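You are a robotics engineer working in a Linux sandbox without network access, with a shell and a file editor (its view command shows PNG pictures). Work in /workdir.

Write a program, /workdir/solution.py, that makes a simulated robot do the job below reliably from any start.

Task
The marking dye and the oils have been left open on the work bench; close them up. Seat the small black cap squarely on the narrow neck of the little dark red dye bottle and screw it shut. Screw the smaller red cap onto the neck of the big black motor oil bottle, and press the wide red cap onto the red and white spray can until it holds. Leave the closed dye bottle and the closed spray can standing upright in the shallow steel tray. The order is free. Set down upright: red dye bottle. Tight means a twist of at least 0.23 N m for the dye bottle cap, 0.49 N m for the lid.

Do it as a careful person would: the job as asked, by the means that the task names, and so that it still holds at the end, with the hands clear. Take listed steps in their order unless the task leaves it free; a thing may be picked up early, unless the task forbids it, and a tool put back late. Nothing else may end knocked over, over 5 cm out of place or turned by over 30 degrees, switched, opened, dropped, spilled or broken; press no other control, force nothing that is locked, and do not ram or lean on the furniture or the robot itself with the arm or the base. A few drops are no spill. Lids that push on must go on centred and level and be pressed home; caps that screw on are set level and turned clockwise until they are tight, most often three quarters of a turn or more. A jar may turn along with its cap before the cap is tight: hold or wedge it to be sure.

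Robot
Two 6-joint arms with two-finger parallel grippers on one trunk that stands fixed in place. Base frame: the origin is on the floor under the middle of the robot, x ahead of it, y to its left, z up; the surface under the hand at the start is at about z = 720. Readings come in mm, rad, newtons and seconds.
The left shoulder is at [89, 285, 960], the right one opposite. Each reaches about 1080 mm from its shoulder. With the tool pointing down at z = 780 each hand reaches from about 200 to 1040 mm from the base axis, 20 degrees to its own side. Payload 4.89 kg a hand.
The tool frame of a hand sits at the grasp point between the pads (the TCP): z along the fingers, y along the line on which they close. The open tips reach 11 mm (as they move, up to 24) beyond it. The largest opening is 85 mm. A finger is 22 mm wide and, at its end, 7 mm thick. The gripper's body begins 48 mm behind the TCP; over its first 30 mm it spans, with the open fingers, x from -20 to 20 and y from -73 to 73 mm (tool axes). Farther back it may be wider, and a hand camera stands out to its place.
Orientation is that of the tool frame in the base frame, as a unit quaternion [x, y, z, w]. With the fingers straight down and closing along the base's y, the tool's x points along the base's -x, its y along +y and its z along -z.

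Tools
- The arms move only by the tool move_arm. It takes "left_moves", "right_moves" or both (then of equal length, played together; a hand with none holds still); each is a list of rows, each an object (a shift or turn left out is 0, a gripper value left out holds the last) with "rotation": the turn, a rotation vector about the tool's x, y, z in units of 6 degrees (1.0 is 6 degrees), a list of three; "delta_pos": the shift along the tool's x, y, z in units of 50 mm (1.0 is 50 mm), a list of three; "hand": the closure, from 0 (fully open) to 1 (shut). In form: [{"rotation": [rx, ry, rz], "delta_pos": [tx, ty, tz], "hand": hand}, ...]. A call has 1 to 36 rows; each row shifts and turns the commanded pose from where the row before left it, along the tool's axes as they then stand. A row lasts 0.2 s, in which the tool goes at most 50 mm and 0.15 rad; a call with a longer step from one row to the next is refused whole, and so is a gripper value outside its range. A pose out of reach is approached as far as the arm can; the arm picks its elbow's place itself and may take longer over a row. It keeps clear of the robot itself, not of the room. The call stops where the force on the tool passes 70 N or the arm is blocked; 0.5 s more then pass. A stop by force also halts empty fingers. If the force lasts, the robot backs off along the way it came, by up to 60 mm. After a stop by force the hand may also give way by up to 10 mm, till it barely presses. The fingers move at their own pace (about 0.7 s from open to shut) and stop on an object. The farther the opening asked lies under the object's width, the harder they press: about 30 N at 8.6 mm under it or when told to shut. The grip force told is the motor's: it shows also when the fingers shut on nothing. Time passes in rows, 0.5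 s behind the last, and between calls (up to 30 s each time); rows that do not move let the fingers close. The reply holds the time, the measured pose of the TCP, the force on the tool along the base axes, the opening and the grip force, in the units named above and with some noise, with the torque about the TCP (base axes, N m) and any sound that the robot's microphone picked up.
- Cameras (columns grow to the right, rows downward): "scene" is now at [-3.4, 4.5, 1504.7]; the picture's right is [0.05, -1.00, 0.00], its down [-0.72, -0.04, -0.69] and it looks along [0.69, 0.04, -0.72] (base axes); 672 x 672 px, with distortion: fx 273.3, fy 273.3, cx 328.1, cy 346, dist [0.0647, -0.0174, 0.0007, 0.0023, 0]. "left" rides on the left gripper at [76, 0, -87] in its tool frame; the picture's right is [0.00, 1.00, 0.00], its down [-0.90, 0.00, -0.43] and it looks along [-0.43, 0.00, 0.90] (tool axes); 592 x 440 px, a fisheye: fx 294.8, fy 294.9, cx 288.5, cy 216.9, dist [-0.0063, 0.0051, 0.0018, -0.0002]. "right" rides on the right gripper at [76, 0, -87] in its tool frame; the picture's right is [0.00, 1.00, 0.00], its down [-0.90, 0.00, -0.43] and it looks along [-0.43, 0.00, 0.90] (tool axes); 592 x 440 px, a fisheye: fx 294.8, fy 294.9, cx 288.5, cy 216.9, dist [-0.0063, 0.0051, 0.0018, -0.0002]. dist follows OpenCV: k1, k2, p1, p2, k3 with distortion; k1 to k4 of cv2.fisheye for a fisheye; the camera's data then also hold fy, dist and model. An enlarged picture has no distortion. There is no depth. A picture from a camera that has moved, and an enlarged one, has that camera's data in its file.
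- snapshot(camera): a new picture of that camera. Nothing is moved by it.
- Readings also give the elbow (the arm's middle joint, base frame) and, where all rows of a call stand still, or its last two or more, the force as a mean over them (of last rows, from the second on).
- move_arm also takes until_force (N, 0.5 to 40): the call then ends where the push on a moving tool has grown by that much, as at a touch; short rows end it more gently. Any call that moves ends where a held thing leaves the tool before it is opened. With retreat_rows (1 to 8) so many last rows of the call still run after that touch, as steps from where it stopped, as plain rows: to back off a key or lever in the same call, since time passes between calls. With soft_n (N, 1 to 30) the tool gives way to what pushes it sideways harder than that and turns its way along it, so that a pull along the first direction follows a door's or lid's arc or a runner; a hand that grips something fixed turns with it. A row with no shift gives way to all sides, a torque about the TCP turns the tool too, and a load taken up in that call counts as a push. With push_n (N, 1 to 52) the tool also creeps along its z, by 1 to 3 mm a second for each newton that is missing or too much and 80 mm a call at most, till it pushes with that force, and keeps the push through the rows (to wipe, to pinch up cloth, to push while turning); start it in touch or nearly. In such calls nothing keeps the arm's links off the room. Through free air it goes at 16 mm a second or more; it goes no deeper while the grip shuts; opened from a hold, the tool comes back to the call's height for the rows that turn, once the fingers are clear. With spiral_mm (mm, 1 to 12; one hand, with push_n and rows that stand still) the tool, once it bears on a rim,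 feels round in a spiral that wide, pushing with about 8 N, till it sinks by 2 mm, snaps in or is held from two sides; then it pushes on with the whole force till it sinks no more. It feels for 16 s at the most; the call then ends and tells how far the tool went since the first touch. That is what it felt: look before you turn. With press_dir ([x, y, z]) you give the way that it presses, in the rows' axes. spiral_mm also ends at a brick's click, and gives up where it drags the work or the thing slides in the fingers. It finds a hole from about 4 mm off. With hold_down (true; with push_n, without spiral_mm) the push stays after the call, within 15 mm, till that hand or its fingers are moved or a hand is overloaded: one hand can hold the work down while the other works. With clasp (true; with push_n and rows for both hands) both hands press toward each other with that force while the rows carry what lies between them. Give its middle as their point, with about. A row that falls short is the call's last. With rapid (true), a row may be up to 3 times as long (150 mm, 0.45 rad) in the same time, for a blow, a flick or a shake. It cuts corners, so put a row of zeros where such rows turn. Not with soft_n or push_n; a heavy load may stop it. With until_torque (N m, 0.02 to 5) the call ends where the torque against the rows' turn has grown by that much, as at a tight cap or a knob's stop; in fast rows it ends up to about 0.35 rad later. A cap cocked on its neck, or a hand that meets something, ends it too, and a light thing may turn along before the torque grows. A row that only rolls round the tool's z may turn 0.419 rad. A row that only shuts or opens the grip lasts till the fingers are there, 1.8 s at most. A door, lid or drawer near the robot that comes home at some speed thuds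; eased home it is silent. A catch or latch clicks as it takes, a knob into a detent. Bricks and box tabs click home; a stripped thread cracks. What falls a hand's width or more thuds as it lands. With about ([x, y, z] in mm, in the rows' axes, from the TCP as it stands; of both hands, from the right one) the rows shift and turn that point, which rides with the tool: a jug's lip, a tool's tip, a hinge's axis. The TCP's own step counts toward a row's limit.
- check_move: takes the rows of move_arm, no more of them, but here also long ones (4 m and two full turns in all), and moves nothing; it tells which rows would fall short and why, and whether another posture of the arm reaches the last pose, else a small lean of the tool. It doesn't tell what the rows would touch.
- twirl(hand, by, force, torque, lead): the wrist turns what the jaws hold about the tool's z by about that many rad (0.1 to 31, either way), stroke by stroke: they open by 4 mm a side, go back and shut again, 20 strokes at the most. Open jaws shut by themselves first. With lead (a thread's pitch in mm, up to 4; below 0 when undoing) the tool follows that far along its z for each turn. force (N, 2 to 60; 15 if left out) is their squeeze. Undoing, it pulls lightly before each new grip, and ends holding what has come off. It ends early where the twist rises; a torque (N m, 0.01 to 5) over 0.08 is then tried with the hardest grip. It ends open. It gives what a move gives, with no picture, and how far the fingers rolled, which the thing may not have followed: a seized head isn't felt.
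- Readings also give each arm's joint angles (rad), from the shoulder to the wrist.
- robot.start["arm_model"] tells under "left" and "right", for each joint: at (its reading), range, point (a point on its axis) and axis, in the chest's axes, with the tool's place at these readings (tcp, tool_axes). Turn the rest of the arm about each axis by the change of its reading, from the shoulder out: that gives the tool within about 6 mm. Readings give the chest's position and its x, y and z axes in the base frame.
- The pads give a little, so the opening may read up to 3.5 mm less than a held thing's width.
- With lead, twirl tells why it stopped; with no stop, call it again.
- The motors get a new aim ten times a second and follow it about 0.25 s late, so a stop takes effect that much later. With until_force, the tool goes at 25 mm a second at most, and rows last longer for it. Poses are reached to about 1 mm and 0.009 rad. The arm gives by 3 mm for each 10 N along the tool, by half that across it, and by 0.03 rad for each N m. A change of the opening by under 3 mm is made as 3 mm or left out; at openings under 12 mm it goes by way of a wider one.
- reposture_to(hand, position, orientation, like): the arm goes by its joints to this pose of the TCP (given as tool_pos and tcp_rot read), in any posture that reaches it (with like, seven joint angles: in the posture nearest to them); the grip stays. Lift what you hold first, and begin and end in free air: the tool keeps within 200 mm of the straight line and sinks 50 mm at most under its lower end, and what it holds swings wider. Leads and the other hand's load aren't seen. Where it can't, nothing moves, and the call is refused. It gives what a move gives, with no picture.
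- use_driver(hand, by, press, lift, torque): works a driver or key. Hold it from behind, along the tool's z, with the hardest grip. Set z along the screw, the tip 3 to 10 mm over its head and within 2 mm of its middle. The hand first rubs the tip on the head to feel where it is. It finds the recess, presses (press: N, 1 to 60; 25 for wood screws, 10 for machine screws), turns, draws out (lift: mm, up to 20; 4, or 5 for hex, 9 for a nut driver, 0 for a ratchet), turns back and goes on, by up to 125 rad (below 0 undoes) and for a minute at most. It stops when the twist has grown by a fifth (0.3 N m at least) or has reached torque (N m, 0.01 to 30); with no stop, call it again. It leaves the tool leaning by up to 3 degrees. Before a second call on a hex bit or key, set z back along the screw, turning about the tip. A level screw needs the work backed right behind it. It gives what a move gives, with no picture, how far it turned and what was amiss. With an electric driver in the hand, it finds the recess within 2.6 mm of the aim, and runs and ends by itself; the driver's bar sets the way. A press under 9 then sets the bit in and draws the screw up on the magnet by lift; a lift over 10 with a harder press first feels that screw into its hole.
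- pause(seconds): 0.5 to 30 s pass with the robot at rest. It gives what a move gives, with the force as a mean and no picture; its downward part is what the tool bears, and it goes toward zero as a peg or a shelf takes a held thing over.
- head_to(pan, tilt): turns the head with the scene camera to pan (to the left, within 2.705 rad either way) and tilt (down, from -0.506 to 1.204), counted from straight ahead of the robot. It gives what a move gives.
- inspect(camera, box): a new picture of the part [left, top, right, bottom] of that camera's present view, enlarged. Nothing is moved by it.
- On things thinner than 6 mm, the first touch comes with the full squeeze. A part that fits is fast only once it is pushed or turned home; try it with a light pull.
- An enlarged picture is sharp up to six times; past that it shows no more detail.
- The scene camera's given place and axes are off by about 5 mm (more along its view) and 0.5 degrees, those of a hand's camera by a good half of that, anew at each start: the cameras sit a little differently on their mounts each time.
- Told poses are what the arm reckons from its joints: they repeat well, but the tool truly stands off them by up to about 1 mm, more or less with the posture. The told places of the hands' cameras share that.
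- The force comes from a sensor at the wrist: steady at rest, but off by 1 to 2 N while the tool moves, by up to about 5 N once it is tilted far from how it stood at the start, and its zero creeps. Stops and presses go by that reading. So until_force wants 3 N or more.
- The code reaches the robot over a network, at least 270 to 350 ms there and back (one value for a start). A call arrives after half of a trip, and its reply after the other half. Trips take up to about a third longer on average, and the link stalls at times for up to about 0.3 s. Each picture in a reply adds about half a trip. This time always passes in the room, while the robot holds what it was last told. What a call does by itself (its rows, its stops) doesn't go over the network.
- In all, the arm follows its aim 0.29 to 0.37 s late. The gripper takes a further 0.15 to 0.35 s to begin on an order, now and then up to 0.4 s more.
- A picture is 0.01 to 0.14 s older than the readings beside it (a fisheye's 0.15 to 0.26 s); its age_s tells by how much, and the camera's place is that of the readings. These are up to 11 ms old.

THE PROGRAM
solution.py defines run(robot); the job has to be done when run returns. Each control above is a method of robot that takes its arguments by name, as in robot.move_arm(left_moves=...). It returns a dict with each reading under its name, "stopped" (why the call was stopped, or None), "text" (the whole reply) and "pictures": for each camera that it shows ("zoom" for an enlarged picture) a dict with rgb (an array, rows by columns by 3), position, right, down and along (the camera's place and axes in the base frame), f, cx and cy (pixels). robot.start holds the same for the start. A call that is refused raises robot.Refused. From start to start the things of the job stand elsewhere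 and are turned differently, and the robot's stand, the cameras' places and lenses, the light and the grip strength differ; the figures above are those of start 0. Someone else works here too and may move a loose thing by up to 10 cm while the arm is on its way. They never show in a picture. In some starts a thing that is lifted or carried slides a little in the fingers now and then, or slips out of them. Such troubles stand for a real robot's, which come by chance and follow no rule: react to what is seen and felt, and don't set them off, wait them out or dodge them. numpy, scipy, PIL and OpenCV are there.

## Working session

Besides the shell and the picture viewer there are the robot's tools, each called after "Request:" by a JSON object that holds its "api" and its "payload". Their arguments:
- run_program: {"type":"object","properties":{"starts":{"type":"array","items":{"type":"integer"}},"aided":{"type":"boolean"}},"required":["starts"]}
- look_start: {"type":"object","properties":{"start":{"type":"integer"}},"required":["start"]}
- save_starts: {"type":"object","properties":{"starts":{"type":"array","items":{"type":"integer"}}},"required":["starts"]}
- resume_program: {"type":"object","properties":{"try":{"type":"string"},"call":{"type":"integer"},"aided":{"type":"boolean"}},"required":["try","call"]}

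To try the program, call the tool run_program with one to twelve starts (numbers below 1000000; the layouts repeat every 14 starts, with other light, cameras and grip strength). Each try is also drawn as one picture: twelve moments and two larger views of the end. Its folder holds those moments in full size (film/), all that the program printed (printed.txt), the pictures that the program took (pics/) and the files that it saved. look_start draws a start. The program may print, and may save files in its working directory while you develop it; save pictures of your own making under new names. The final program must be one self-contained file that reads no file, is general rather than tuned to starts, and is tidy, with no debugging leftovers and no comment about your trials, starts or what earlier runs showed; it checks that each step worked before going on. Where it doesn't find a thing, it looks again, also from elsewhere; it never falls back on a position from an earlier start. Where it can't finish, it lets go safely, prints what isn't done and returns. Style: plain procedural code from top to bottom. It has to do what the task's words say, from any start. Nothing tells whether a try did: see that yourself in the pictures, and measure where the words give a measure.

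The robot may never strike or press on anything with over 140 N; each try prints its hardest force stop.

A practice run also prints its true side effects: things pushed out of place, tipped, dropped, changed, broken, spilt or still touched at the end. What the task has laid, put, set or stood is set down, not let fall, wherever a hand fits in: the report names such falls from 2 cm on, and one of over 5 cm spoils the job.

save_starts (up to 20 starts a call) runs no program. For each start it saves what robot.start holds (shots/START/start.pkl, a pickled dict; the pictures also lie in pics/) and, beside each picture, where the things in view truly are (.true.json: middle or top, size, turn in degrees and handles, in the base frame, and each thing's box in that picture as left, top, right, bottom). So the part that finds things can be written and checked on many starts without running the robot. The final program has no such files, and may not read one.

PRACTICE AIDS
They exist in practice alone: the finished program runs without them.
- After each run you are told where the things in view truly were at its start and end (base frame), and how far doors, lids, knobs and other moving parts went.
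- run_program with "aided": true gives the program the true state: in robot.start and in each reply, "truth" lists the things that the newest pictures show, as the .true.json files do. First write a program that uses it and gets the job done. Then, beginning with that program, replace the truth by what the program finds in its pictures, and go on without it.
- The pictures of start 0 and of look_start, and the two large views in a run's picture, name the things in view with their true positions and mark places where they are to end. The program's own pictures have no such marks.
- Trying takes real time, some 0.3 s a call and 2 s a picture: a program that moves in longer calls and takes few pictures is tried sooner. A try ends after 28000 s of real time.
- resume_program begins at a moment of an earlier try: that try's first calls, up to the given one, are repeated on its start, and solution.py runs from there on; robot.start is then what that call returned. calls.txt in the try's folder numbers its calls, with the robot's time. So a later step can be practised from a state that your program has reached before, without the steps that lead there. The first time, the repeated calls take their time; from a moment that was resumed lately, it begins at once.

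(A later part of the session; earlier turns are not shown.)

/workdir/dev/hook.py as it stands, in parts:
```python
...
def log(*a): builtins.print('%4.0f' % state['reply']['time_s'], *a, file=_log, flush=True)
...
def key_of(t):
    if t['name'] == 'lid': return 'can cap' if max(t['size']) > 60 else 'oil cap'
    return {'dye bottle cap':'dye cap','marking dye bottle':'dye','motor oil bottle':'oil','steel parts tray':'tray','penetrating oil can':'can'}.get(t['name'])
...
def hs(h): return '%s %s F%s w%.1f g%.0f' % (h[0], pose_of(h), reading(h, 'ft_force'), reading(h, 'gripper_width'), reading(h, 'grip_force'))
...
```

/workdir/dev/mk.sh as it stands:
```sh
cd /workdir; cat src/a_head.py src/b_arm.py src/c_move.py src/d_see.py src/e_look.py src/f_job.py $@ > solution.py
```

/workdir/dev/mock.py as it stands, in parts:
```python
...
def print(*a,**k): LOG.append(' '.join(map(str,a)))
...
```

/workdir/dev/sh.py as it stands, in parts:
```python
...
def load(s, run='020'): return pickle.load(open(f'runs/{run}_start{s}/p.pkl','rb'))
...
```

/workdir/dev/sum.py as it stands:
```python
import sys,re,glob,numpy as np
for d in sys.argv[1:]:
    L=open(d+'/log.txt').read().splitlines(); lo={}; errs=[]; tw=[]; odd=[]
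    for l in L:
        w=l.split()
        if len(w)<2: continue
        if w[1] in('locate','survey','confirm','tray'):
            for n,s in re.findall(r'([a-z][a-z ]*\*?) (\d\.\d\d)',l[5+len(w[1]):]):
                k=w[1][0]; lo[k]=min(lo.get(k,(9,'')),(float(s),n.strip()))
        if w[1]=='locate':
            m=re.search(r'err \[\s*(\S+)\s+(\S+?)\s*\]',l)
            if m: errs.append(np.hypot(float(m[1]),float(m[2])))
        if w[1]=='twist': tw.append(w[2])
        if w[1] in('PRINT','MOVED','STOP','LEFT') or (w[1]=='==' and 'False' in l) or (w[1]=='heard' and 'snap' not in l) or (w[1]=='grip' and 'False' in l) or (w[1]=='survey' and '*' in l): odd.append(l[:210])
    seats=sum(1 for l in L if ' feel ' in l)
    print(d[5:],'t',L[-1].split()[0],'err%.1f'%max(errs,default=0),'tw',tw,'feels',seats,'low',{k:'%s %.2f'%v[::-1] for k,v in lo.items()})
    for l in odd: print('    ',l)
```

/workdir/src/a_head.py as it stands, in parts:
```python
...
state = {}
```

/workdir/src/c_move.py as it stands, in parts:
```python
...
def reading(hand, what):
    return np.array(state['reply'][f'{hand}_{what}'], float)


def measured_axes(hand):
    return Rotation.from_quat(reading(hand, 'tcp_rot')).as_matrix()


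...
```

```bash
cd /workdir; python dev/sum.py runs/023_*; echo; awk '$1>270 && $1<520' runs/023_start31/log.txt | cut -c1-200
```

```text
023_start17 t 720 err0.7 tw ['0.39', '0.74'] feels 15 low {'l': 'oil cap* 0.47', 'c': 'oil cap 0.52', 's': 'oil cap 0.46', 't': 'tray 0.37'}
023_start31 t 673 err1.1 tw ['0.74'] feels 19 low {'l': 'dye 0.01', 'c': 'closed can 0.38', 's': 'dye cap 0.46', 't': 'tray 0.62'}
      374 PRINT put_cap_on: the cap would not go on the dye
      374 == put_cap_on dye False 
      384 MOVED dye [293.0, 103.0, 836.0] [225.0, 99.0, 789.0] 0
      422 PRINT survey: the dye cap is not where it was
      422 == survey False dye cap 0.11
      428 PRINT put_cap_on: the dye cap is not where it was
      428 == put_cap_on dye False dye cap 0.11
      450 PRINT put_cap_on: the dye cap is not where it was
      450 == put_cap_on dye False dye cap 0.23
      469 PRINT put_cap_on: the dye cap is not where it was
      469 == put_cap_on dye False dye cap 0.20
      673 PRINT Not done: set the cap on the dye bottle
      673 PRINT Not done: screw the dye bottle shut
      673 PRINT Not done: stand the dye bottle in the tray
023_start32 t 1171 err0.8 tw ['0.35', '0.76'] feels 38 low {'l': 'can* 0.52', 'c': 'closed dye 0.44', 's': 'can 0.52', 't': 'tray 0.56'}
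      252 PRINT put_cap_on: the cap would not go on the can
      252 == put_cap_on can False 
      439 PRINT put_cap_on: the cap would not go on the oil
      439 == put_cap_on oil False 
      624 PRINT put_cap_on: the cap would not go on the dye
      624 == put_cap_on dye False 
023_start37 t 877 err1.3 tw ['0.41', '0.80'] feels 28 low {'l': 'oil* 0.54', 'c': 'closed can 0.34', 's': 'closed oil 0.66', 't': 'tray 0.27'}
      394 PRINT put_cap_on: the cap would not go on the dye
      394 == put_cap_on dye False 
023_start38 t 714 err0.9 tw ['0.36', '0.81'] feels 15 low {'l': 'can* 0.51', 'c': 'closed dye 0.50', 's': 'closed oil 0.64', 't': 'tray 0.55'}
023_start39 t 801 err1.1 tw ['0.34', '0.74'] feels 18 low {'l': 'can* 0.45', 'c': 'closed dye 0.47', 's': 'oil 0.53', 't': 'tray 0.41'}
      676 PRINT stand_in_tray: the tray is not where it was
      676 == stand_in_tray dye False tray 0.19

 289 locate l dye cap [224.6 100.1   0. ] err [-0.4  0.1] z836 dye cap 0.85, dye cap 0.76
 293 confirm dye cap 0.79
 298 feel False l [ 224.6  100.2  744.1 -140.2    0.1] F[ 0.3 -0.8 -0.2] w48.4 g0 short 0.7
 302 grip dye cap True l [ 224.6  100.2  744.1 -140.2    0.1] F[-0.2 -0.5  0.2] w27.3 g35
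 305 grip dye cap True l [ 224.7  100.1  814.  -140.2    0.1] F[ 0.3 -0.3 -0.6] w27.3 g35
 317 locate l dye [292.5 103.    0. ] err [-0.5  0. ] z962 dye 0.92, dye 0.92
 322 grip dye cap True l [292.6 103.2 918.1  40.1  -0. ] F[ 0.6 -0.2  0.6] w27.3 g35
 326 feel True l [292.8 103.  871.6  40.1   0.1] F[ 0.4 -0.5 -0.4] w27.3 g34 short 2.0
 334 feel True l [293.4 103.  871.7  40.1   0.1] F[ 0.  -1.  -2.2] w27.3 g35 short 2.2
 342 feel True l [290.3 102.7 871.7  40.1  -0.3] F[ 0.7 -0.3 -2.3] w27.3 g35 short 2.2
 350 feel True l [293.3 103.9 871.7  40.1   0.1] F[ 0.2 -0.2 -2.3] w27.3 g35 short 2.2
 355 feel True l [291.7 101.9 871.7  40.2   0.2] F[ 0.5 -0.6 -2.8] w27.3 g35 short 2.1
 363 feel True l [291.5 103.9 871.8  40.2   0.4] F[ 0.4 -0.5 -2.3] w27.3 g34 short 2.3
 371 feel True l [292.9 101.5 871.5  40.1  -0.1] F[ 0.5 -0.6 -2.8] w27.3 g35 short 2.0
 374 PRINT put_cap_on: the cap would not go on the dye
 374 == put_cap_on dye False 
 375 grip dye cap True l [292.6 103.1 917.9  40.1  -0.1] F[ 0.4  0.  -3.1] w27.3 g35
 384 MOVED dye [293.0, 103.0, 836.0] [225.0, 99.0, 789.0] 0
 386 feel True l [ 224.7   99.1  871.6 -140.     0.1] F[ 0.9 -0.1 -2.1] w27.3 g35 short 135.5
 413 locate l dye [224.6  99.4   0. ] err [-0.4  0.4] z962 closed oil 0.55, closed can 0.83, dye 0.01, dye* 0.73, dye cap 0.09, dye cap* 0.46, tray 0.73, dye 0.92, dye 0.92
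 422 PRINT survey: the dye cap is not where it was
 422 == survey False dye cap 0.11
 428 PRINT put_cap_on: the dye cap is not where it was
 428 == put_cap_on dye False dye cap 0.11
 440 survey closed oil 0.55, closed can 0.83, dye 0.73, dye cap 0.46, tray 0.73
 450 PRINT put_cap_on: the dye cap is not where it was
 450 == put_cap_on dye False dye cap 0.23
 459 survey closed oil 0.55, closed can 0.83, dye 0.73, dye cap 0.46, tray 0.73
 469 PRINT put_cap_on: the dye cap is not where it was
 469 == put_cap_on dye False dye cap 0.20
 477 survey closed oil 0.56, closed can 0.83, dye 0.73, dye cap 0.46, tray 0.73
 484 tray [799. 201. 112.] err [ 2. -1.] tray 0.82
 503 locate r can [ 256.3 -249.8    0. ] err [0.3 0.2] z985 closed can 0.90, closed can 0.89
```

```bash
cd /workdir; awk '$1>130 && $1<790' runs/023_start32/log.txt | grep -v survey | cut -c1-150
```

```text
 144 locate r can cap [ 273.7 -140.3    0. ] err [-0.3 -0.3] z939 can cap 0.84, can cap 0.85
 152 confirm can cap 0.78
 158 feel False r [ 273.  -139.9  763.6  -30.1   -7.2] F[-0.5 -0.5  0.9] w85.3 g0 short 0.5
 162 grip can cap True r [ 272.9 -139.5  764.4  -30.1   -7.3] F[-1.3 -1.8  4. ] w62.9 g7
 167 grip can cap True r [ 272.6 -140.   833.8  -30.1   -7.3] F[ 0.3 -0.9 -0.1] w62.6 g8
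 184 locate r can [ 410.1 -267.3    0. ] err [ 0.1 -0.3] z984 can 0.64, can 0.69
 189 grip can cap True r [ 411.2 -268.   961.3  149.9   -7.2] F[-0.4 -0.4  0.4] w61.9 g7
 197 feel True r [ 411.4 -267.9  900.5  150.    -7.4] F[ 0.7 -0.7  1.1] w64.9 g16 short 22.1
 205 feel True r [ 412.5 -267.9  900.5  149.9   -7.3] F[-0.6 -0.7  0.9] w64.9 g16 short 22.1
 214 feel True r [ 409.8 -267.8  900.4  150.    -7.3] F[ 0.5 -0.5  1.9] w64.9 g16 short 22.0
 223 feel True r [ 411.7 -265.8  900.3  149.9   -7.4] F[-0.1  0.3  1.4] w64.9 g16 short 21.9
 232 feel True r [ 410.4 -268.7  901.   150.    -7.2] F[-0.4 -0.6  0.3] w64.9 g16 short 22.6
 240 feel True r [ 410.1 -266.9  900.4  150.    -7.2] F[-0.5 -0.3  1.9] w64.9 g16 short 22.0
 249 feel True r [ 412.  -268.4  900.8  150.    -7.3] F[-0.8  0.3  0.8] w64.9 g16 short 22.4
 252 PRINT put_cap_on: the cap would not go on the can
 252 == put_cap_on can False 
 253 grip can cap True r [ 411.5 -267.3  961.9  150.    -7.6] F[ 0.3 -0.9  0. ] w64.9 g16
 268 feel True r [ 273.4 -139.9  768.8   39.6   -7.5] F[ 0.2 -1.1  0.3] w64.9 g16 short 12.4
 302 locate r can cap [ 275.2 -138.2    0. ] err [-0.8 -0.2] z939 can cap 0.84, can cap 0.85
 310 confirm can cap 0.77
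 316 feel False r [ 274.1 -137.4  763.4  -29.7   -6.9] F[-0.5 -0.6  0.5] w85.3 g0 short 0.2
 320 grip can cap True r [ 274.3 -137.4  764.   -29.7   -7. ] F[-0.6 -1.2  1.1] w62.6 g7
 324 grip can cap True r [ 274.  -136.8  833.5  -29.7   -7.2] F[-0.4 -0.8 -0.1] w62.6 g7
 340 locate r can [ 407.8 -265.8    0. ] err [-0.2 -0.8] z984 can 0.66, can 0.69
 345 grip can cap True r [ 408.9 -265.6  961.4  150.1   -7.3] F[-0.2 -0.3  0.6] w62.6 g7
 354 feel True r [ 409.5 -266.5  894.9  150.2   -6.9] F[-0.1 -0.7  1.6] w64.9 g17 short 16.9
 360 heard snap
 367 feel True r [ 408.6 -266.1  893.5  150.2   -6.8] F[-0.9 -0.5  0.4] w64.9 g30 short 6.9
 367 pressed True r [ 408.6 -266.1  893.5  150.2   -6.8] F[-0.9 -0.5  0.4] w64.9 g30
 371 == put_cap_on can True 
 394 locate l oil cap [264.3  -0.1   0. ] err [ 0.3 -0.1] z844 oil cap 0.82, oil cap 0.78
 398 confirm oil cap 0.67
 403 feel False l [ 264.3   -0.4  745.9 -170.4    0.1] F[ 0.  -0.7  0. ] w60.5 g0 short 0.4
 407 grip oil cap True l [ 264.2   -0.2  745.9 -170.4    0.1] F[ 0.3 -0.3  0.1] w38.8 g30
 411 grip oil cap True l [ 264.1   -0.   815.4 -170.2    0.1] F[ 0.3 -0.6  0. ] w38.8 g29
 424 locate l oil [ 376.8 -145.3   96. ] err [-0.2 -0.3] z1046 oil 0.83, oil 0.83
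 429 grip oil cap True l [ 376.7 -144.6 1003.7    9.9    0.1] F[0.5 0.  0.2] w38.8 g30
 437 feel False l [ 377.  -145.4  947.3   10.3    0.2] F[-0.2 -0.1  0.4] w38.8 g30 short 0.4
 439 PRINT put_cap_on: the cap would not go on the oil
 439 == put_cap_on oil False 
 440 grip oil cap True l [ 377.  -145.4 1003.7    9.8   -0.1] F[ 0.2 -0.3 -0.6] w38.8 g30
 454 feel True l [264.2  -0.5 742.7   9.8  -0.1] F[ 0.7 -0.5  0.5] w38.8 g30 short 4.8
 483 locate l oil cap [263.2  -0.9   0. ] err [0.2 0.1] z845 oil cap 0.80, oil cap 0.77
 487 confirm oil cap 0.65
 492 feel False l [ 263.3   -1.6  745.4 -170.     0.2] F[ 0.5 -0.5  0.6] w60.5 g0 short 0.7
 496 grip oil cap True l [ 263.3   -1.6  745.6 -170.     0.2] F[ 0.4 -0.2  0.6] w38.8 g30
 500 grip oil cap True l [ 263.1   -1.7  815.5 -170.     0.3] F[ 0.5 -0.1 -0.4] w38.8 g30
 513 locate l oil [ 377.1 -145.4   96. ] err [ 0.1 -0.4] z1046 oil 0.83, oil 0.83
 518 grip oil cap True l [ 376.7 -144.6 1003.5    9.9    0.1] F[0.1 0.5 0.1] w38.8 g30
 523 feel True l [ 377.  -145.9  953.2    9.9    0.1] F[0.  0.  0.7] w38.8 g30 short 6.6
 526 == put_cap_on oil True 
 549 locate l dye cap [294.3  99.9   0. ] err [ 0.3 -0.1] z837 dye cap 0.84, dye cap 0.84
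 552 confirm dye cap 0.86
 557 feel False l [ 294.3  100.   744.6 -180.3    0. ] F[0.6 0.  0.1] w47.9 g0 short 0.2
 561 grip dye cap True l [ 294.3  100.   744.6 -180.3    0. ] F[ 0.5  0.  -0.1] w27.5 g30
 565 grip dye cap True l [ 293.6   99.3  815.  -180.3    0. ] F[ 0.4 -0.1  0.2] w27.5 g30
 578 locate l dye [380.4 252.    0. ] err [0.4 0. ] z962 dye 0.92, dye 0.92
 582 grip dye cap True l [380.4 252.2 918.3  10.    0.1] F[1.  0.3 0.2] w27.5 g30
 586 feel True l [381.1 252.  883.7  10.   -0.3] F[ 0.8 -0.3  0.7] w27.5 g30 short 13.6
 593 feel True l [382.6 252.  883.6  10.   -0.2] F[ 0.4 -0.4  1.1] w27.5 g30 short 13.5
 597 feel True l [379.  252.  883.3  10.   -0.3] F[ 0.7 -0.6  0.6] w27.5 g30 short 13.2
 604 feel True l [381.5 253.7 883.8  10.   -0.3] F[ 0.4 -0.1  0.7] w27.5 g30 short 13.7
 610 feel True l [380.  250.6 883.4  10.   -0.3] F[0.8 0.4 0.8] w27.5 g29 short 13.3
 615 feel True l [379.9 253.6 883.6  10.    0.1] F[ 1.4 -0.2  1.1] w27.5 g30 short 13.5
 621 feel True l [382.2 250.6 883.6  10.    0.1] F[ 0.3 -0.3  0.7] w27.5 g29 short 13.5
 624 PRINT put_cap_on: the cap would not go on the dye
 624 == put_cap_on dye False 
 626 grip dye cap True l [379.6 251.9 918.1  10.    0.1] F[ 0.5 -0.7 -0.4] w27.5 g30
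 639 feel True l [295.5 100.6 744.5  10.   -0.4] F[ 0.3 -0.3  0.4] w27.5 g30 short 8.0
 668 locate l dye cap [296.  100.5   0. ] err [ 0.  -0.5] z837 dye cap 0.84, dye cap 0.84
 671 confirm dye cap 0.86
 676 feel False l [ 296.   100.3  745.3 -180.    -0.1] F[ 0.4 -0.7  0.7] w47.9 g0 short 0.5
 679 grip dye cap True l [ 296.   100.2  745.4 -180.    -0.1] F[ 0.2 -0.5  3.4] w27.2 g30
 683 grip dye cap True l [ 295.6  100.4  814.7 -180.    -0.1] F[ 0.3  0.3 -0.4] w27.2 g29
 695 locate l dye [380.2 251.8   0. ] err [ 0.2 -0.2] z963 dye 0.92, dye 0.92
 700 grip dye cap True l [380.1 252.2 918.9  10.   -0.1] F[ 1.1 -0.3  0.9] w27.2 g30
 707 feel True l [380.2 251.5 877.1  10.   -0.1] F[0.  0.1 1.8] w27.2 g29 short 6.2
 710 == put_cap_on dye True 
 722 tray [863. 235.   1.] err [0. 1.] tray 0.86
 745 locate r can [ 406.7 -265.8    0. ] err [-0.3  0.2] z985 closed can 0.86, closed can 0.86
 753 confirm closed can 0.66
 758 feel False r [ 406.  -271.6  831.4   80.   -59.7] F[ 2.1 -3.4 -0.8] w84.7 g0 short 0.4
 762 grip can True r [ 406.  -271.4  831.6   80.   -59.6] F[ 2.3 -3.5 -0.4] w65.6 g30
 766 grip can True r [ 405.9 -271.6  951.6   80.   -59.6] F[ 2.4 -2.4 -3.6] w65.6 g30
 781 grip can True r [269.8 -63.5 952.5 -90.2 -59.2] F[-1.8  1.2 -4.7] w65.3 g30
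 789 feel True r [270.4 -63.7 832.6 -90.2 -59.2] F[-1.6  0.8 -4.8] w65.3 g30 short 9.0
```

```bash
cd /workdir
awk '$1>280 && $1<520' runs/023_start37/log.txt | grep -v survey | cut -c1-150; ls runs/023_start32 ; ls runs/023_start32/pics | wc -l; sed -n 1,3p runs/023_start32/calls.txt | cut -c1-200; python - <<'EOF'
import json
print([t for t in json.load(open('/workdir/shots/11/pics/000_scene.true.json'))['things'] if 'cap' in t['name']])
EOF
```

```text
 283 feel True r [ 411.7 -116.7  967.1   -9.8    0.3] F[0.3 0.  0.9] w38.8 g32 short 20.9
 288 feel True r [ 414.1 -117.5  967.8  -10.3    0.3] F[-0.1 -0.3  1.5] w38.8 g32 short 21.6
 293 feel True r [ 409.9 -117.5  952.2   -9.8    0.4] F[-0.2  0.3  1.4] w38.8 g32 short 6.0
 296 == put_cap_on oil True 
 318 locate l dye cap [309.8 100.    0. ] err [0.8 0. ] z838 dye cap 0.82, dye cap 0.84
 321 confirm dye cap 0.86
 326 feel False l [ 309.2   99.9  745.2 -180.     0.3] F[0.  0.4 1.6] w48.5 g0 short 0.8
 330 grip dye cap True l [ 309.2   99.9  745.1 -180.     0.3] F[0.1 0.6 1.2] w27.5 g33
 333 grip dye cap True l [ 309.2   99.8  814.7 -180.     0.3] F[0.4 0.1 0.4] w27.5 g33
 346 locate l dye [388.5 215.2   0. ] err [0.5 0.2] z962 dye 0.92, dye 0.93
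 350 grip dye cap True l [390.4 215.5 918.7  -0.2   0.3] F[0.5 0.6 0.3] w27.5 g32
 356 feel True l [389.4 214.5 884.    0.1   0.3] F[-0.2  0.3  1.9] w27.5 g33 short 13.4
 363 feel True l [390.9 214.6 884.   -0.3   0.3] F[ 0.4 -0.2  1.5] w27.5 g33 short 13.4
 369 feel True l [388.  215.3 884.    0.1   0.3] F[1.1 0.  0. ] w27.5 g33 short 13.4
 376 feel True l [389.8 217.1 883.9   0.2   0.3] F[0.1 0.2 2.1] w27.5 g33 short 13.3
 380 feel True l [389.  213.8 884.   -0.3   0.5] F[ 0.  -0.3  2.8] w27.5 g33 short 13.4
 384 feel True l [389.1 216.9 884.    0.2   0.3] F[1.2 0.4 1.9] w27.5 g33 short 13.4
 391 feel True l [390.5 214.3 884.1  -0.2   0.3] F[0.  0.7 1.9] w27.5 g32 short 13.5
 394 PRINT put_cap_on: the cap would not go on the dye
 394 == put_cap_on dye False 
 395 grip dye cap True l [388.9 215.4 919.   -0.2   0.3] F[0.4 0.1 0.6] w27.5 g33
 408 feel True l [310.7  99.6 745.3   0.3   0.1] F[ 0.3 -0.5  2. ] w27.5 g33 short 8.2
 438 locate l dye cap [311.4 100.1   0. ] err [0.4 0.1] z836 dye cap 0.82, dye cap 0.83
 441 confirm dye cap 0.85
 446 feel False l [ 311.3  100.6  744.9 -180.2    0.1] F[0.1 0.6 1.3] w48.0 g0 short 0.5
 449 grip dye cap True l [ 311.3  100.6  745.  -180.2    0.1] F[0.2 0.6 1.1] w27.5 g33
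 453 grip dye cap True l [ 311.3  100.4  814.9 -180.2    0.1] F[-0.2 -0.8  0.6] w27.5 g33
 465 locate l dye [388.6 214.9   0. ] err [ 0.6 -0.1] z962 dye 0.92, dye 0.92
 470 grip dye cap True l [388.2 214.7 919.    0.2  -0.1] F[0.4 0.8 1. ] w27.5 g33
 476 feel True l [388.4 214.6 883.8  -0.2   0.3] F[-0.4  0.2  1.6] w27.5 g33 short 13.3
 480 feel True l [390.5 215.  884.    0.3  -0.2] F[ 0.  -0.2  1.4] w27.5 g33 short 13.5
 488 feel True l [387.2 214.8 876.5   0.    0.1] F[0.6 0.3 2. ] w27.5 g33 short 6.0
 491 == put_cap_on dye True 
 503 tray [847. 155.  85.] err [ 3. -5.] tray 0.77
calls.txt
film
film.png
log.txt
pics
printed.txt
solution.py
170
1 1.3 s head_to
2 1.7 s snapshot
3 2.3 s check_move
[]
```

```bash
cd /workdir; cat > dev/held.py <<'EOF'

HP = []; LAST = {}
_call2 = call
def call(control, **a):
    r = _call2(control, **a)
    if state.get('held') and r.get('truth'):
        hand, grip, _ = state['held']
        for t in r['truth']:
            if key_of(t) == grip['name'] and 'centre' in t:
                rel = measured_axes(hand).T @ (np.array(t['centre']) - reading(hand, 'tool_pos'))
                if LAST.get('g') is not grip: log('HELD0', t)
                if LAST.get('g') is not grip or np.abs(rel - LAST['rel']).max() > 1.5 or abs(t['tilt'] - LAST['tilt']) > 0.5:
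                    log('HELD', grip['name'], rel, 'tilt', t['tilt'], 'size', t['size'], control, hs(hand)); LAST.update(g=grip, rel=rel, tilt=t['tilt'])
    return r
def shot(label, hand, name):
    p = call('inspect', camera=hand, box=[188, 117, 388, 317] if name != 'can cap' else [148, 77, 428, 357])
    t = [t for t in p.get('truth') or [] if key_of(t) == name]
    HP.append((label + ' ' + name, dict(p['pictures']['zoom'], true=t, tool=(reading(hand, 'tool_pos'), measured_axes(hand)), t=state['reply']['time_s'])))
    pickle.dump(HP, open('p.pkl', 'wb'))
_isg = is_gripping
def is_gripping(hand, name):
    r = _isg(hand, name)
    if 'cap' in name and name[:3] not in state['closed']: shot('grip', hand, name)
    return r
def stand_in_tray(name): pass
def screw_tight(name): pass
EOF
sh dev/mk.sh dev/hook.py dev/held.py
```

```text
(no output)
```

Request:
{"api": "run_program", "payload": {"starts": [31,32], "aided": true}}

```text
start 31: the program ran to its end; ended at 363 s after 245 calls; force stops 0; side effects: none; picture: runs/024_start31/film.png
truly, at the start (base frame, mm): marking dye bottle middle [293.0, 103.0, 789.0], turned 18.0 degrees; steel parts tray middle [797.0, 202.0, 731.0], turned 112.0 degrees; motor oil bottle middle [362.0, -115.0, 831.0], turned -65.0 degrees; penetrating oil can middle [259.0, -250.0, 801.0], turned -62.0 degrees; steel tee bracket middle [565.0, -330.0, 757.0], turned -86.0 degrees; bench scale middle [505.0, 190.0, 729.0], turned -90.0 degrees; bench scale tare button middle [419.0, 135.0, 739.0], slid to -0.0 (shut 0.0, open 2.0); wire brush middle [530.0, 15.0, 740.0], turned 0.0 degrees
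truly, at the end (base frame, mm): marking dye bottle middle [293.0, 102.0, 789.0], turned 18.0 degrees; steel parts tray middle [797.0, 202.0, 731.0], turned 112.0 degrees; motor oil bottle middle [361.0, -116.0, 831.0], turned -65.0 degrees; penetrating oil can middle [258.0, -250.0, 801.0], turned -62.0 degrees; lid middle [362.0, -116.0, 938.0], turned 90.0 degrees; lid middle [258.0, -250.0, 873.0], turned 84.0 degrees; steel tee bracket middle [565.0, -330.0, 757.0], turned -86.0 degrees; worn dressing stone middle [815.0, 525.0, 1059.0], turned -65.0 degrees
truly, parts that move: bench scale tare button slides from 0 (shut) to 2 (open) mm: -0 at the start, -0 to -0 on the way, -0 at the end

start 32: the program ran to its end; ended at 577 s after 378 calls; force stops 0; side effects: none; picture: runs/024_start32/film.png
truly, at the start (base frame, mm): marking dye bottle middle [380.0, 252.0, 789.0], turned 131.0 degrees; steel parts tray middle [863.0, 234.0, 731.0], turned 1.0 degrees; motor oil bottle middle [377.0, -145.0, 831.0], turned 96.0 degrees; penetrating oil can middle [410.0, -267.0, 801.0], turned 86.0 degrees; worn dressing stone middle [865.0, 525.0, 1059.0], turned -65.0 degrees; bench scale middle [574.0, 190.0, 729.0], turned -90.0 degrees; long tee wrench middle [853.0, 454.0, 790.0], turned -104.0 degrees; worn dressing stone middle [880.0, 600.0, 1055.0], turned -100.0 degrees; bench scale tare button middle [488.0, 135.0, 739.0], slid to -0.0 (shut 0.0, open 2.0); middle tee wrench middle [930.0, 444.0, 805.0], turned -52.0 degrees; worn dressing stone middle [965.0, 555.0, 1057.0], turned -55.0 degrees; wire brush middle [599.0, 15.0, 740.0], turned 0.0 degrees; grease tin lid middle [865.0, 612.0, 926.0], turned -90.0 degrees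; steel tee bracket middle [615.0, -330.0, 757.0], turned -86.0 degrees
truly, at the end (base frame, mm): marking dye bottle middle [296.0, 98.0, 789.0], turned 131.0 degrees; steel parts tray middle [863.0, 234.0, 731.0], turned 1.0 degrees; motor oil bottle middle [376.0, -145.0, 831.0], turned 96.0 degrees; penetrating oil can middle [409.0, -266.0, 801.0], turned 86.0 degrees; lid middle [409.0, -266.0, 873.0], turned 94.0 degrees; lid middle [376.0, -145.0, 938.0], turned -92.0 degrees; steel tee bracket middle [615.0, -330.0, 757.0], turned -86.0 degrees
truly, parts that move: bench scale tare button slides from 0 (shut) to 2 (open) mm: -0 at the start, -0 to -0 on the way, -0 at the end
put_cap_on: the cap would not go on the oil
put_cap_on: the cap would not go on the dye
survey: the dye cap is not where it was
put_cap_on: the dye cap is not where it was
put_cap_on: the dye cap is not where it was
put_cap_on: the dye cap is not where it was
Not done: set the cap on the dye bottle
Not done: screw the dye bottle shut
Not done: stand the dye bottle in the tray
```

```bash
cd /workdir; for s in 31 32; do awk '$1>120' runs/024_start$s/log.txt | grep -v "survey\|confirm\|locate\|grip " | sed 's/HELD0.*//' | awk 'NF>1' | cut -c1-170; echo; done; grep HELD0 runs/024_start31/log.txt | tail -1
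```

```text
 145 feel False r [ 204.6 -139.3  762.9  180.1   -0.2] F[ 0.5 -0.1  0.6] w85.0 g0 short 0.7
 152 HELD can cap [ 0.9  0.5 20.3] tilt 0 size [66.0, 66.0, 46.0] move_arm r [ 204.2 -139.6  833.3  180.1   -0.2] F[ 0.4 -0.1 -0.6] w62.4 g9
 160 HELD can cap [ 0.6  0.1 20.1] tilt 1 size [66.0, 66.0, 46.0] move_arm r [ 183.3 -248.8  985.1  179.7    0.2] F[-0.1  0.   0.4] w62.4 g8
 171 HELD can cap [ 0.5 -0.7 20.3] tilt 0 size [66.0, 66.0, 46.0] move_arm r [ 258.4 -249.3  960.3   -0.2   -0.3] F[0.6 0.4 0.4] w62.4 g8
 182 feel True r [ 259.9 -249.6  893.9   -0.2    0.1] F[0.6 0.5 1.4] w65.5 g21 short 16.6
 188 heard snap
 194 feel True r [ 259.5 -249.7  892.3   -0.2    0.1] F[ 0.1 -0.2  0.7] w65.5 g34 short 7.3
 194 pressed True r [ 259.5 -249.7  892.3   -0.2    0.1] F[ 0.1 -0.2  0.7] w65.5 g34
 198 == put_cap_on can True 
 230 feel False r [198.4   0.  748.3 179.7 -13.7] F[ 0.2 -0.2  0.7] w60.5 g0 short 0.8
 236 HELD oil cap [ 0.7 -0.2 17.1] tilt 0 size [40.0, 40.0, 22.0] move_arm r [198.4  -0.2 817.8 179.6 -13.7] F[-0.1 -0.2  0.7] w39.8 g34
 242 HELD oil cap [ 0.9  0.5 18. ] tilt 13 size [40.0, 40.0, 22.0] move_arm r [ 285.2 -114.5 1046.   180.    -0.2] F[ 0.3  0.2 -0.3] w39.8 g34
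 243 HELD oil cap [ 0.6 -0.3 17.9] tilt 14 size [40.0, 40.0, 22.0] move_arm r [ 285.3 -114.3 1045.9  180.     0.3] F[ 0.1  0.1 -0.1] w39.8 g34
 254 HELD oil cap [ 0.6 -0.5 17.5] tilt 0 size [40.0, 40.0, 22.0] move_arm r [ 357.5 -114.5 1006.2   -0.1  -13.6] F[ 1.5  0.  -0.5] w39.8 g34
 259 HELD oil cap [ 1.  -0.5 17.1] tilt 1 size [40.0, 40.0, 22.0] move_arm r [ 357.8 -114.4  976.8   -0.2  -14. ] F[ 0.8  0.4 -1.1] w39.8 g34
 260 HELD oil cap [ 1.  -0.6 17.9] tilt 0 size [40.0, 40.0, 22.0] move_arm r [ 356.8 -114.5  975.6    0.5  -13.6] F[ 1.5  0.3 -0.6] w39.8 g34
 262 feel True r [ 357.2 -114.2  971.4    0.5  -13.6] F[ 0.6  0.3 -0.1] w39.8 g34 short 22.1
 263 HELD oil cap [ 0.4 -0.5 17.6] tilt 1 size [40.0, 40.0, 22.0] move_arm r [ 357.3 -115.4  976.2   -0.   -13.6] F[ 1.1  0.1 -1. ] w39.8 g34
 264 HELD oil cap [ 0.4  0.1 17.8] tilt 0 size [40.0, 40.0, 22.0] move_arm r [ 358.2 -114.2  976.4   -0.1  -13.6] F[ 1.1  0.  -0.6] w39.8 g34
 265 HELD oil cap [ 0.8  0.5 17.8] tilt 1 size [40.0, 40.0, 22.0] move_arm r [ 359.5 -114.4  976.5    0.3  -13.9] F[ 0.7  0.5 -1.2] w39.8 g34
 266 HELD oil cap [ 0.6  0.1 17.6] tilt 0 size [40.0, 40.0, 22.0] move_arm r [ 358.5 -114.2  976.3   -0.1  -13.4] F[ 0.7  0.2 -0.8] w39.8 g35
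 269 HELD oil cap [ 1.  -0.1 17.4] tilt 1 size [40.0, 40.0, 22.0] move_arm r [ 358.9 -114.8  956.1   -0.1  -13.4] F[ 0.5 -0.8 -0.2] w39.8 g35
 269 feel True r [ 358.9 -114.8  956.1   -0.1  -13.4] F[ 0.5 -0.8 -0.2] w39.8 g35 short 6.8
 273 == put_cap_on oil True 
 315 feel False l [ 223.9  100.5  744.6 -139.8    0.1] F[ 0.  -0.1  0. ] w48.4 g0 short 0.8
 321 HELD dye cap [ 0.3 -0.4 17.7] tilt 1 size [28.0, 28.0, 14.0] move_arm l [ 224.1  100.4  814.7 -139.8    0. ] F[ 0.3 -0.5 -0.7] w27.3 g35
 326 HELD dye cap [ 0.1  0.4 17.1] tilt 0 size [28.0, 28.0, 14.0] move_arm l [ 233.6   54.3  962.1 -139.9    0. ] F[ 0.3 -0.2 -0.7] w27.3 g35
 328 HELD dye cap [ 0.7 -0.4 17.9] tilt 1 size [28.0, 28.0, 14.0] move_arm l [ 234.8   54.2  961.9 -140.1   -0. ] F[-0.3 -0.6 -0.2] w27.3 g35
 338 HELD dye cap [ 0.2 -0.1 17.8] tilt 0 size [28.0, 28.0, 14.0] move_arm l [293.1 103.2 918.8  40.    0. ] F[ 0.4 -0.3  0.4] w27.3 g35
 347 feel True l [293.3 103.4 876.3  40.    0. ] F[ 0.4 -0.9 -0.1] w27.3 g35 short 6.2
 350 == put_cap_on dye True 
 354 == stand_in_tray can True 
 354 == screw_tight dye True 
 354 == stand_in_tray dye True 
 354 == screw_tight oil True 
 362 END {'dye': ([293.0, 102.0, 789.0], 0), 'tray': ([797.0, 202.0, 731.0], 0), 'oil': ([361.0, -116.0, 831.0], 0), 'can': ([258.0, -250.0, 801.0], 0), 'can cap': ([258.

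 157 feel False r [ 272.7 -139.7  762.2  -30.2   -6.8] F[-0.1 -0.8  0.4] w85.3 g0 short 1.4
 163 HELD can cap [ 0.9 -0.1 20.4] tilt 1 size [66.0, 66.0, 46.0] move_arm r [ 271.6 -140.2  832.4  -30.3   -7. ] F[ 0.  -0.9  0.6] w62.6 g7
 173 HELD can cap [ 2.1 -0.5 20.3] tilt 7 size [66.0, 66.0, 46.0] move_arm r [ 477.1 -304.6  984.3  -30.     0.1] F[-0.8 -0.6  0.6] w61.9 g6
 186 HELD can cap [ 1.3 -0.4 20.2] tilt 0 size [66.0, 66.0, 46.0] move_arm r [ 411.8 -268.7  960.2  150.    -6.6] F[-0.3 -0.3  0.2] w61.9 g6
 194 HELD can cap [ 1.9 -0.1 20.2] tilt 1 size [66.0, 66.0, 46.0] move_arm r [ 410.4 -267.4  894.3  149.9   -7. ] F[ 0.  -0.2  1.7] w64.9 g17
 194 feel True r [ 410.4 -267.4  894.3  149.9   -7. ] F[ 0.  -0.2  1.7] w64.9 g17 short 17.6
 200 heard snap
 200 HELD can cap [ 1.6  0.5 19.4] tilt 0 size [66.0, 66.0, 46.0] move_arm r [ 410.9 -267.   892.4  150.    -6.9] F[-4.1 -0.5 25.4] w64.9 g29
 207 feel True r [ 409.6 -266.5  892.6  150.    -7. ] F[ 0.3 -0.2  0.9] w64.9 g29 short 7.2
 207 pressed True r [ 409.6 -266.5  892.6  150.    -7. ] F[ 0.3 -0.2  0.9] w64.9 g29
 211 == put_cap_on can True 
 244 feel False l [ 264.3   -0.3  745.7 -170.     0.2] F[ 0.6 -0.3  0.4] w60.5 g0 short 0.2
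 251 HELD oil cap [ 0.4 -0.4  8.7] tilt 1 size [40.0, 40.0, 22.0] move_arm l [ 263.7   -0.5  815.7 -170.     0. ] F[ 0.9 -0.1 -0.3] w38.8 g29
 266 HELD oil cap [-0.  -0.   0.2] tilt 1 size [40.0, 40.0, 22.0] move_arm l [ 452.  -131.  1046.2   10.1    0.2] F[0.1 0.3 0.5] w38.8 g28
 277 HELD oil cap [-0.1  0.5 -4. ] tilt 1 size [40.0, 40.0, 22.0] move_arm l [ 377.  -145.5  947.    10.     0.3] F[ 0.1  0.3 -0.2] w38.4 g28
 277 feel False l [ 377.  -145.5  947.    10.     0.3] F[ 0.1  0.3 -0.2] w38.4 g28 short 0.4
 279 PRINT put_cap_on: the cap would not go on the oil
 279 == put_cap_on oil False 
 294 feel True l [264.6  -0.8 742.7  10.   -0. ] F[ 0.3 -0.9  0.8] w38.4 g28 short 4.9
 332 feel False l [ 260.3   -0.8  745.9 -170.2   -0.1] F[ 0.6 -0.2  0.4] w60.5 g0 short 0.3
 339 HELD oil cap [ 0.1 -0.3 14.9] tilt 0 size [40.0, 40.0, 22.0] move_arm l [ 260.    -0.3  815.9 -170.2   -0.1] F[ 0.1 -0.3  0. ] w38.8 g30
 347 HELD oil cap [-0.1  0.1 14.6] tilt 1 size [40.0, 40.0, 22.0] move_arm l [ 303.  -158.9 1045.6 -169.7    0.4] F[-0.1  0.1 -0.1] w38.8 g30
 354 HELD oil cap [-0.1 -0.  11.5] tilt 0 size [40.0, 40.0, 22.0] move_arm l [ 451.  -132.  1045.5    9.9    0.3] F[ 0.  -0.4  0.1] w38.8 g29
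 367 feel True l [ 376.8 -145.2  950.4    9.8    0.2] F[0.2 0.8 0.4] w38.8 g29 short 3.4
 370 == put_cap_on oil True 
 401 feel False l [ 294.6  100.1  745.5 -180.     0.1] F[ 0.2 -0.4  0.3] w47.9 g0 short 0.8
 408 HELD dye cap [-0.9 -0.4 19.1] tilt 0 size [28.0, 28.0, 14.0] move_arm l [ 293.9  100.5  815.1 -180.     0.1] F[ 0.3  0.  -0.6] w27.5 g30
 415 HELD dye cap [-0.5  0.4 16.9] tilt 0 size [28.0, 28.0, 14.0] move_arm l [ 306.3  238.5  961.9 -170.1    0.3] F[0.2 0.2 0.1] w27.2 g30
 423 HELD dye cap [-0.3 -0.  24.2] tilt 1 size [28.0, 28.0, 14.0] move_arm l [454.8 266.1 962.2  10.2   0.2] F[ 0.3 -0.1  0.2] w27.2 g30
 426 HELD dye cap [-0.1 -0.  23.8] tilt 0 size [28.0, 28.0, 14.0] move_arm l [380.  252.9 918.8  10.1   0.1] F[0.7 0.  0.3] w27.2 g30
 431 HELD dye cap [ 0.1  0.1 23.7] tilt 1 size [28.0, 28.0, 14.0] move_arm l [380.2 252.  888.7  10.1   0.2] F[ 0.1 -0.2  0.4] w27.2 g30
 433 feel True l [380.5 251.6 883.    9.6   0.2] F[-0.2 -0.8  1.5] w27.2 g30 short 12.1
 436 HELD dye cap [-0.2  0.  24.7] tilt 0 size [28.0, 28.0, 14.0] move_arm l [380.9 251.8 889.7  10.1   0.1] F[ 0.3  0.1 -2.8] w27.2 g30
 438 HELD dye cap [-0.   0.3 24.5] tilt 1 size [28.0, 28.0, 14.0] move_arm l [382.2 252.6 889.5  10.1   0.3] F[ 0.1 -0.5 -2.6] w27.2 g29
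 440 feel True l [382.1 252.5 883.2  10.1   0.4] F[ 0.5 -0.5 -2.5] w27.2 g30 short 12.3
 442 HELD dye cap [-0.1  0.6 24. ] tilt 0 size [28.0, 28.0, 14.0] move_arm l [377.9 251.5 890.    9.6  -0.1] F[ 0.5  0.2 -2.8] w27.2 g29
 445 HELD dye cap [-0.3 -0.5 23.9] tilt 1 size [28.0, 28.0, 14.0] move_arm l [378.9 251.5 889.9  10.    0.6] F[ 0.6 -0.8 -2.9] w27.2 g30
 447 feel True l [378.2 251.5 883.2  10.    0.5] F[ 0.8 -0.3 -2.9] w27.2 g30 short 12.3
 449 HELD dye cap [-0.3 -0.2 24.6] tilt 0 size [28.0, 28.0, 14.0] move_arm l [380.7 254.1 889.6  10.   -0. ] F[-0.3 -0.4 -2.3] w27.2 g30
 453 feel True l [380.9 254.  883.3  10.    0.1] F[ 0.7 -0.3 -2.3] w27.2 g30 short 12.4
 460 feel True l [379.7 250.8 883.1  10.   -0. ] F[ 0.6  0.  -2.2] w27.2 g30 short 12.2
 461 HELD dye cap [-0.1  0.3 24.5] tilt 1 size [28.0, 28.0, 14.0] move_arm l [379.  250.8 887.5  10.    0.2] F[ 0.8  0.1 -2.5] w27.2 g30
 462 HELD dye cap [-0.6 -0.1 23.9] tilt 0 size [28.0, 28.0, 14.0] move_arm l [379.4 253.1 889.9  10.    0.1] F[ 0.7 -0.2 -2.5] w27.2 g30
 465 HELD dye cap [-0.8 -0.2 24.6] tilt 1 size [28.0, 28.0, 14.0] move_arm l [379.2 253.2 889.6  10.    0.1] F[ 0.8 -0.5 -2.4] w27.2 g30
 467 feel True l [379.5 253.1 883.   10.    0.1] F[ 0.5 -0.3 -1.7] w27.2 g30 short 12.1
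 468 HELD dye cap [-0.4 -0.3 24.8] tilt 0 size [28.0, 28.0, 14.0] move_arm l [378.6 253.1 887.8  10.    0.1] F[ 1.  -0.4 -2.4] w27.2 g30
 469 HELD dye cap [-0.5  0.3 24.3] tilt 1 size [28.0, 28.0, 14.0] move_arm l [380.6 250.7 889.3  10.    0.2] F[ 0.2  0.4 -2.3] w27.2 g30
 471 feel True l [381.6 250.9 883.2  10.    0.2] F[ 0.2 -0.1 -1.8] w27.2 g30 short 12.3
 472 HELD dye cap [ 0.2 -0.1 23.9] tilt 0 size [28.0, 28.0, 14.0] move_arm l [381.2 251.  887.9  10.    0.1] F[ 0.5 -0.7 -2.5] w27.2 g30
 474 HELD dye cap [-0.3  0.1 24.7] tilt 1 size [28.0, 28.0, 14.0] move_arm l [379.8 252.  919.7  10.    0.2] F[ 0.5 -1.1 -2.7] w27.2 g30
 474 PRINT put_cap_on: the cap would not go on the dye
 474 == put_cap_on dye False 
 482 MOVED dye [379.0, 251.0, 826.0] [297.0, 98.0, 789.0] 0
 482 HELD dye cap [-0.3  0.3 23.9] tilt 0 size [28.0, 28.0, 14.0] move_arm l [296.6  97.7 881.9  10.1  -0.4] F[-4.9  2.2 45. ] w27.2 g30
 483 HELD dye cap [-0.1  0.1 14.8] tilt 0 size [28.0, 28.0, 14.0] move_arm l [296.9  97.9 874.8  10.1  -0.2] F[ 0.3 -0.7 -2.3] w27.2 g30
 483 feel True l [296.9  97.9 874.8  10.1  -0.2] F[ 0.3 -0.7 -2.3] w27.2 g30 short 137.4
 526 PRINT put_cap_on: the dye cap is not where it was
 526 == put_cap_on dye False dye cap 0.24
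 545 PRINT put_cap_on: the dye cap is not where it was
 545 == put_cap_on dye False dye cap 0.27
 564 PRINT put_cap_on: the dye cap is not where it was
 564 == put_cap_on dye False dye cap 0.26
 572 == stand_in_tray can True 
 572 == screw_tight oil True 
 577 PRINT Not done: set the cap on the dye bottle
 577 PRINT Not done: screw the dye bottle shut
 577 PRINT Not done: stand the dye bottle in the tray
 577 END {'dye': ([296.0, 98.0, 789.0], 0), 'tray': ([863.0, 234.0, 731.0], 0), 'oil': ([376.0, -145.0, 831.0], 0), 'can': ([409.0, -266.0, 801.0], 0), 'can cap': ([409.0

 321 HELD0 {'name': 'dye bottle cap', 'centre': [224.0, 101.0, 797.0], 'size': [28.0, 28.0, 14.0], 'yaw': -90.0, 'tilt': 1, 'foot_top_z': [790.0, 804.0]}
```

```bash
cd /workdir; awk '$1>640 && $1<720' runs/023_start39/log.txt | cut -c1-150; grep -n inspect runs/023_start39/calls.txt | awk '$2>660 && $2<700' | cut -c1-120; ls runs/023_start39/pics | tail -30 | tr '\n' ' '; cat dev/mont.py
```

```text
 644 feel False l [460.1 225.8 798.7  10.2 -45. ] F[-0.7  2.9  4.5] w84.7 g0 short 0.3
 648 grip dye True l [460.1 225.7 799.   10.3 -45.3] F[-0.6  3.5  7.1] w55.8 g30
 652 grip dye True l [460.2 225.8 918.2  10.3 -45.3] F[-0.1  2.8  1.4] w55.8 g30
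 659 grip dye True l [906.6 125.  923.8   9.8 -45.4] F[-0.4  3.   1.5] w54.7 g28
 667 feel True l [905.2 125.2 804.1   9.8 -45.6] F[-0.2  2.6  4.1] w54.7 g28 short 13.2
 671 confirm closed dye 0.64
 676 PRINT stand_in_tray: the tray is not where it was
 676 == stand_in_tray dye False tray 0.19
 684 survey closed oil 0.59, closed dye 0.65
 692 tray [968. 113. 165.] err [ 0. -2.] tray 0.41
 692 == stand_in_tray dye True 
 697 survey closed oil 0.58
 712 locate l oil [448.9 -20.1 100. ] err [-0.1 -1.1] z1046 closed oil 0.86, closed oil 0.86
400:400 671.0 s inspect
405:405 676.5 s inspect
410:410 684.6 s inspect
415:415 691.9 s inspect
418:418 697.6 s inspect
365_zoom.json 365_zoom.png 369_zoom.json 369_zoom.png 413_zoom.json 413_zoom.png 419_zoom.json 419_zoom.png 426_zoom.json 426_zoom.png 429_zoom.json 429_zoom.png 433_zoom.json 433_zoom.png 447_zoom.json 447_zoom.png 452_zoom.json 452_zoom.png 458_zoom.json 458_zoom.png 463_zoom.json 463_zoom.png 466_zoom.json 466_zoom.png 472_zoom.json 472_zoom.png 475_zoom.json 475_zoom.png 481_zoom.json 481_zoom.png import sys, cv2, numpy as np
# usage: mont.py out cols size gamma files...
out,cols,size,g=sys.argv[1],int(sys.argv[2]),int(sys.argv[3]),float(sys.argv[4])
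ims=[]
for f in sys.argv[5:]:
    im=cv2.imread(f); h,w=im.shape[:2]; s=size/max(h,w)
    im=cv2.resize(im,(int(w*s),int(h*s)),interpolation=cv2.INTER_AREA)
    im=(255*(im/255.)**g).astype(np.uint8)
    c=np.zeros((size,size,3),np.uint8); c[:im.shape[0],:im.shape[1]]=im
    cv2.putText(c,'/'.join(f.split('/')[-3:]).replace('pics/','').replace('.png','')[-28:],(4,14),0,0.45,(0,255,255),1); ims.append(c)
while len(ims)%cols: ims.append(np.zeros_like(ims[0]))
cv2.imwrite(out,np.vstack([np.hstack(ims[i:i+cols]) for i in range(0,len(ims),cols)]))
```

```bash
cd /workdir; P=runs/023_start39/pics; ls $P | grep png | tr '\n' ' ' | tail -c 700; python dev/mont.py dev/a.png 3 420 0.8 $P/413_zoom.png $P/419_zoom.png $P/426_zoom.png $P/429_zoom.png $P/433_zoom.png $P/369_zoom.png
```

```text
6_zoom.png 072_zoom.png 079_zoom.png 089_zoom.png 093_zoom.png 099_zoom.png 105_zoom.png 114_zoom.png 120_zoom.png 124_zoom.png 135_zoom.png 141_zoom.png 147_zoom.png 164_zoom.png 168_zoom.png 188_zoom.png 189_zoom.png 199_zoom.png 207_zoom.png 213_zoom.png 229_zoom.png 232_zoom.png 258_zoom.png 259_zoom.png 268_zoom.png 271_zoom.png 276_zoom.png 288_zoom.png 292_zoom.png 306_zoom.png 307_zoom.png 312_zoom.png 320_zoom.png 323_zoom.png 328_zoom.png 346_zoom.png 352_zoom.png 355_zoom.png 361_zoom.png 365_zoom.png 369_zoom.png 413_zoom.png 419_zoom.png 426_zoom.png 429_zoom.png 433_zoom.png 447_zoom.png 452_zoom.png 458_zoom.png 463_zoom.png 466_zoom.png 472_zoom.png 475_zoom.png 481_zoom.png 
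```

View /workdir/dev/a.png

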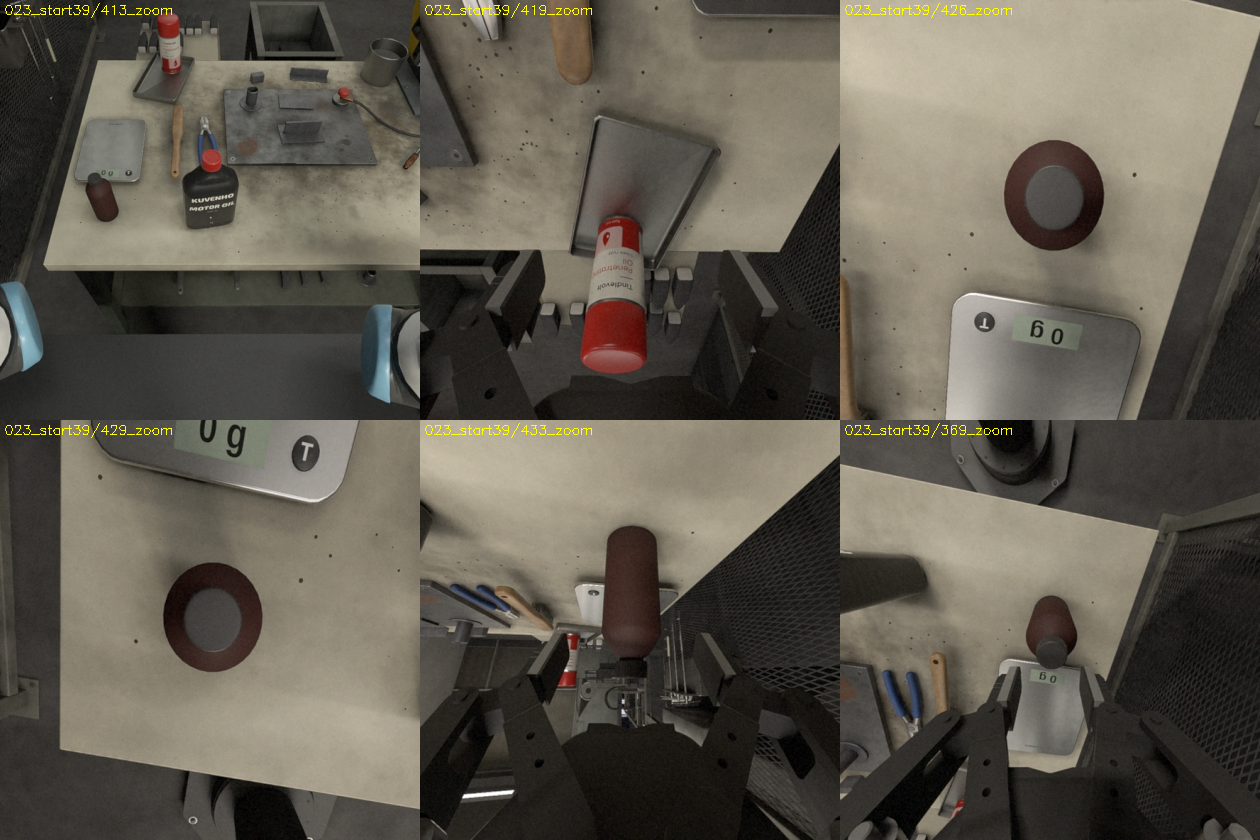

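```bash
cd /workdir; P=runs/023_start39/pics; python dev/mont.py dev/a.png 3 420 0.8 $P/447_zoom.png $P/452_zoom.png $P/463_zoom.png
```

```text
(no output)
```

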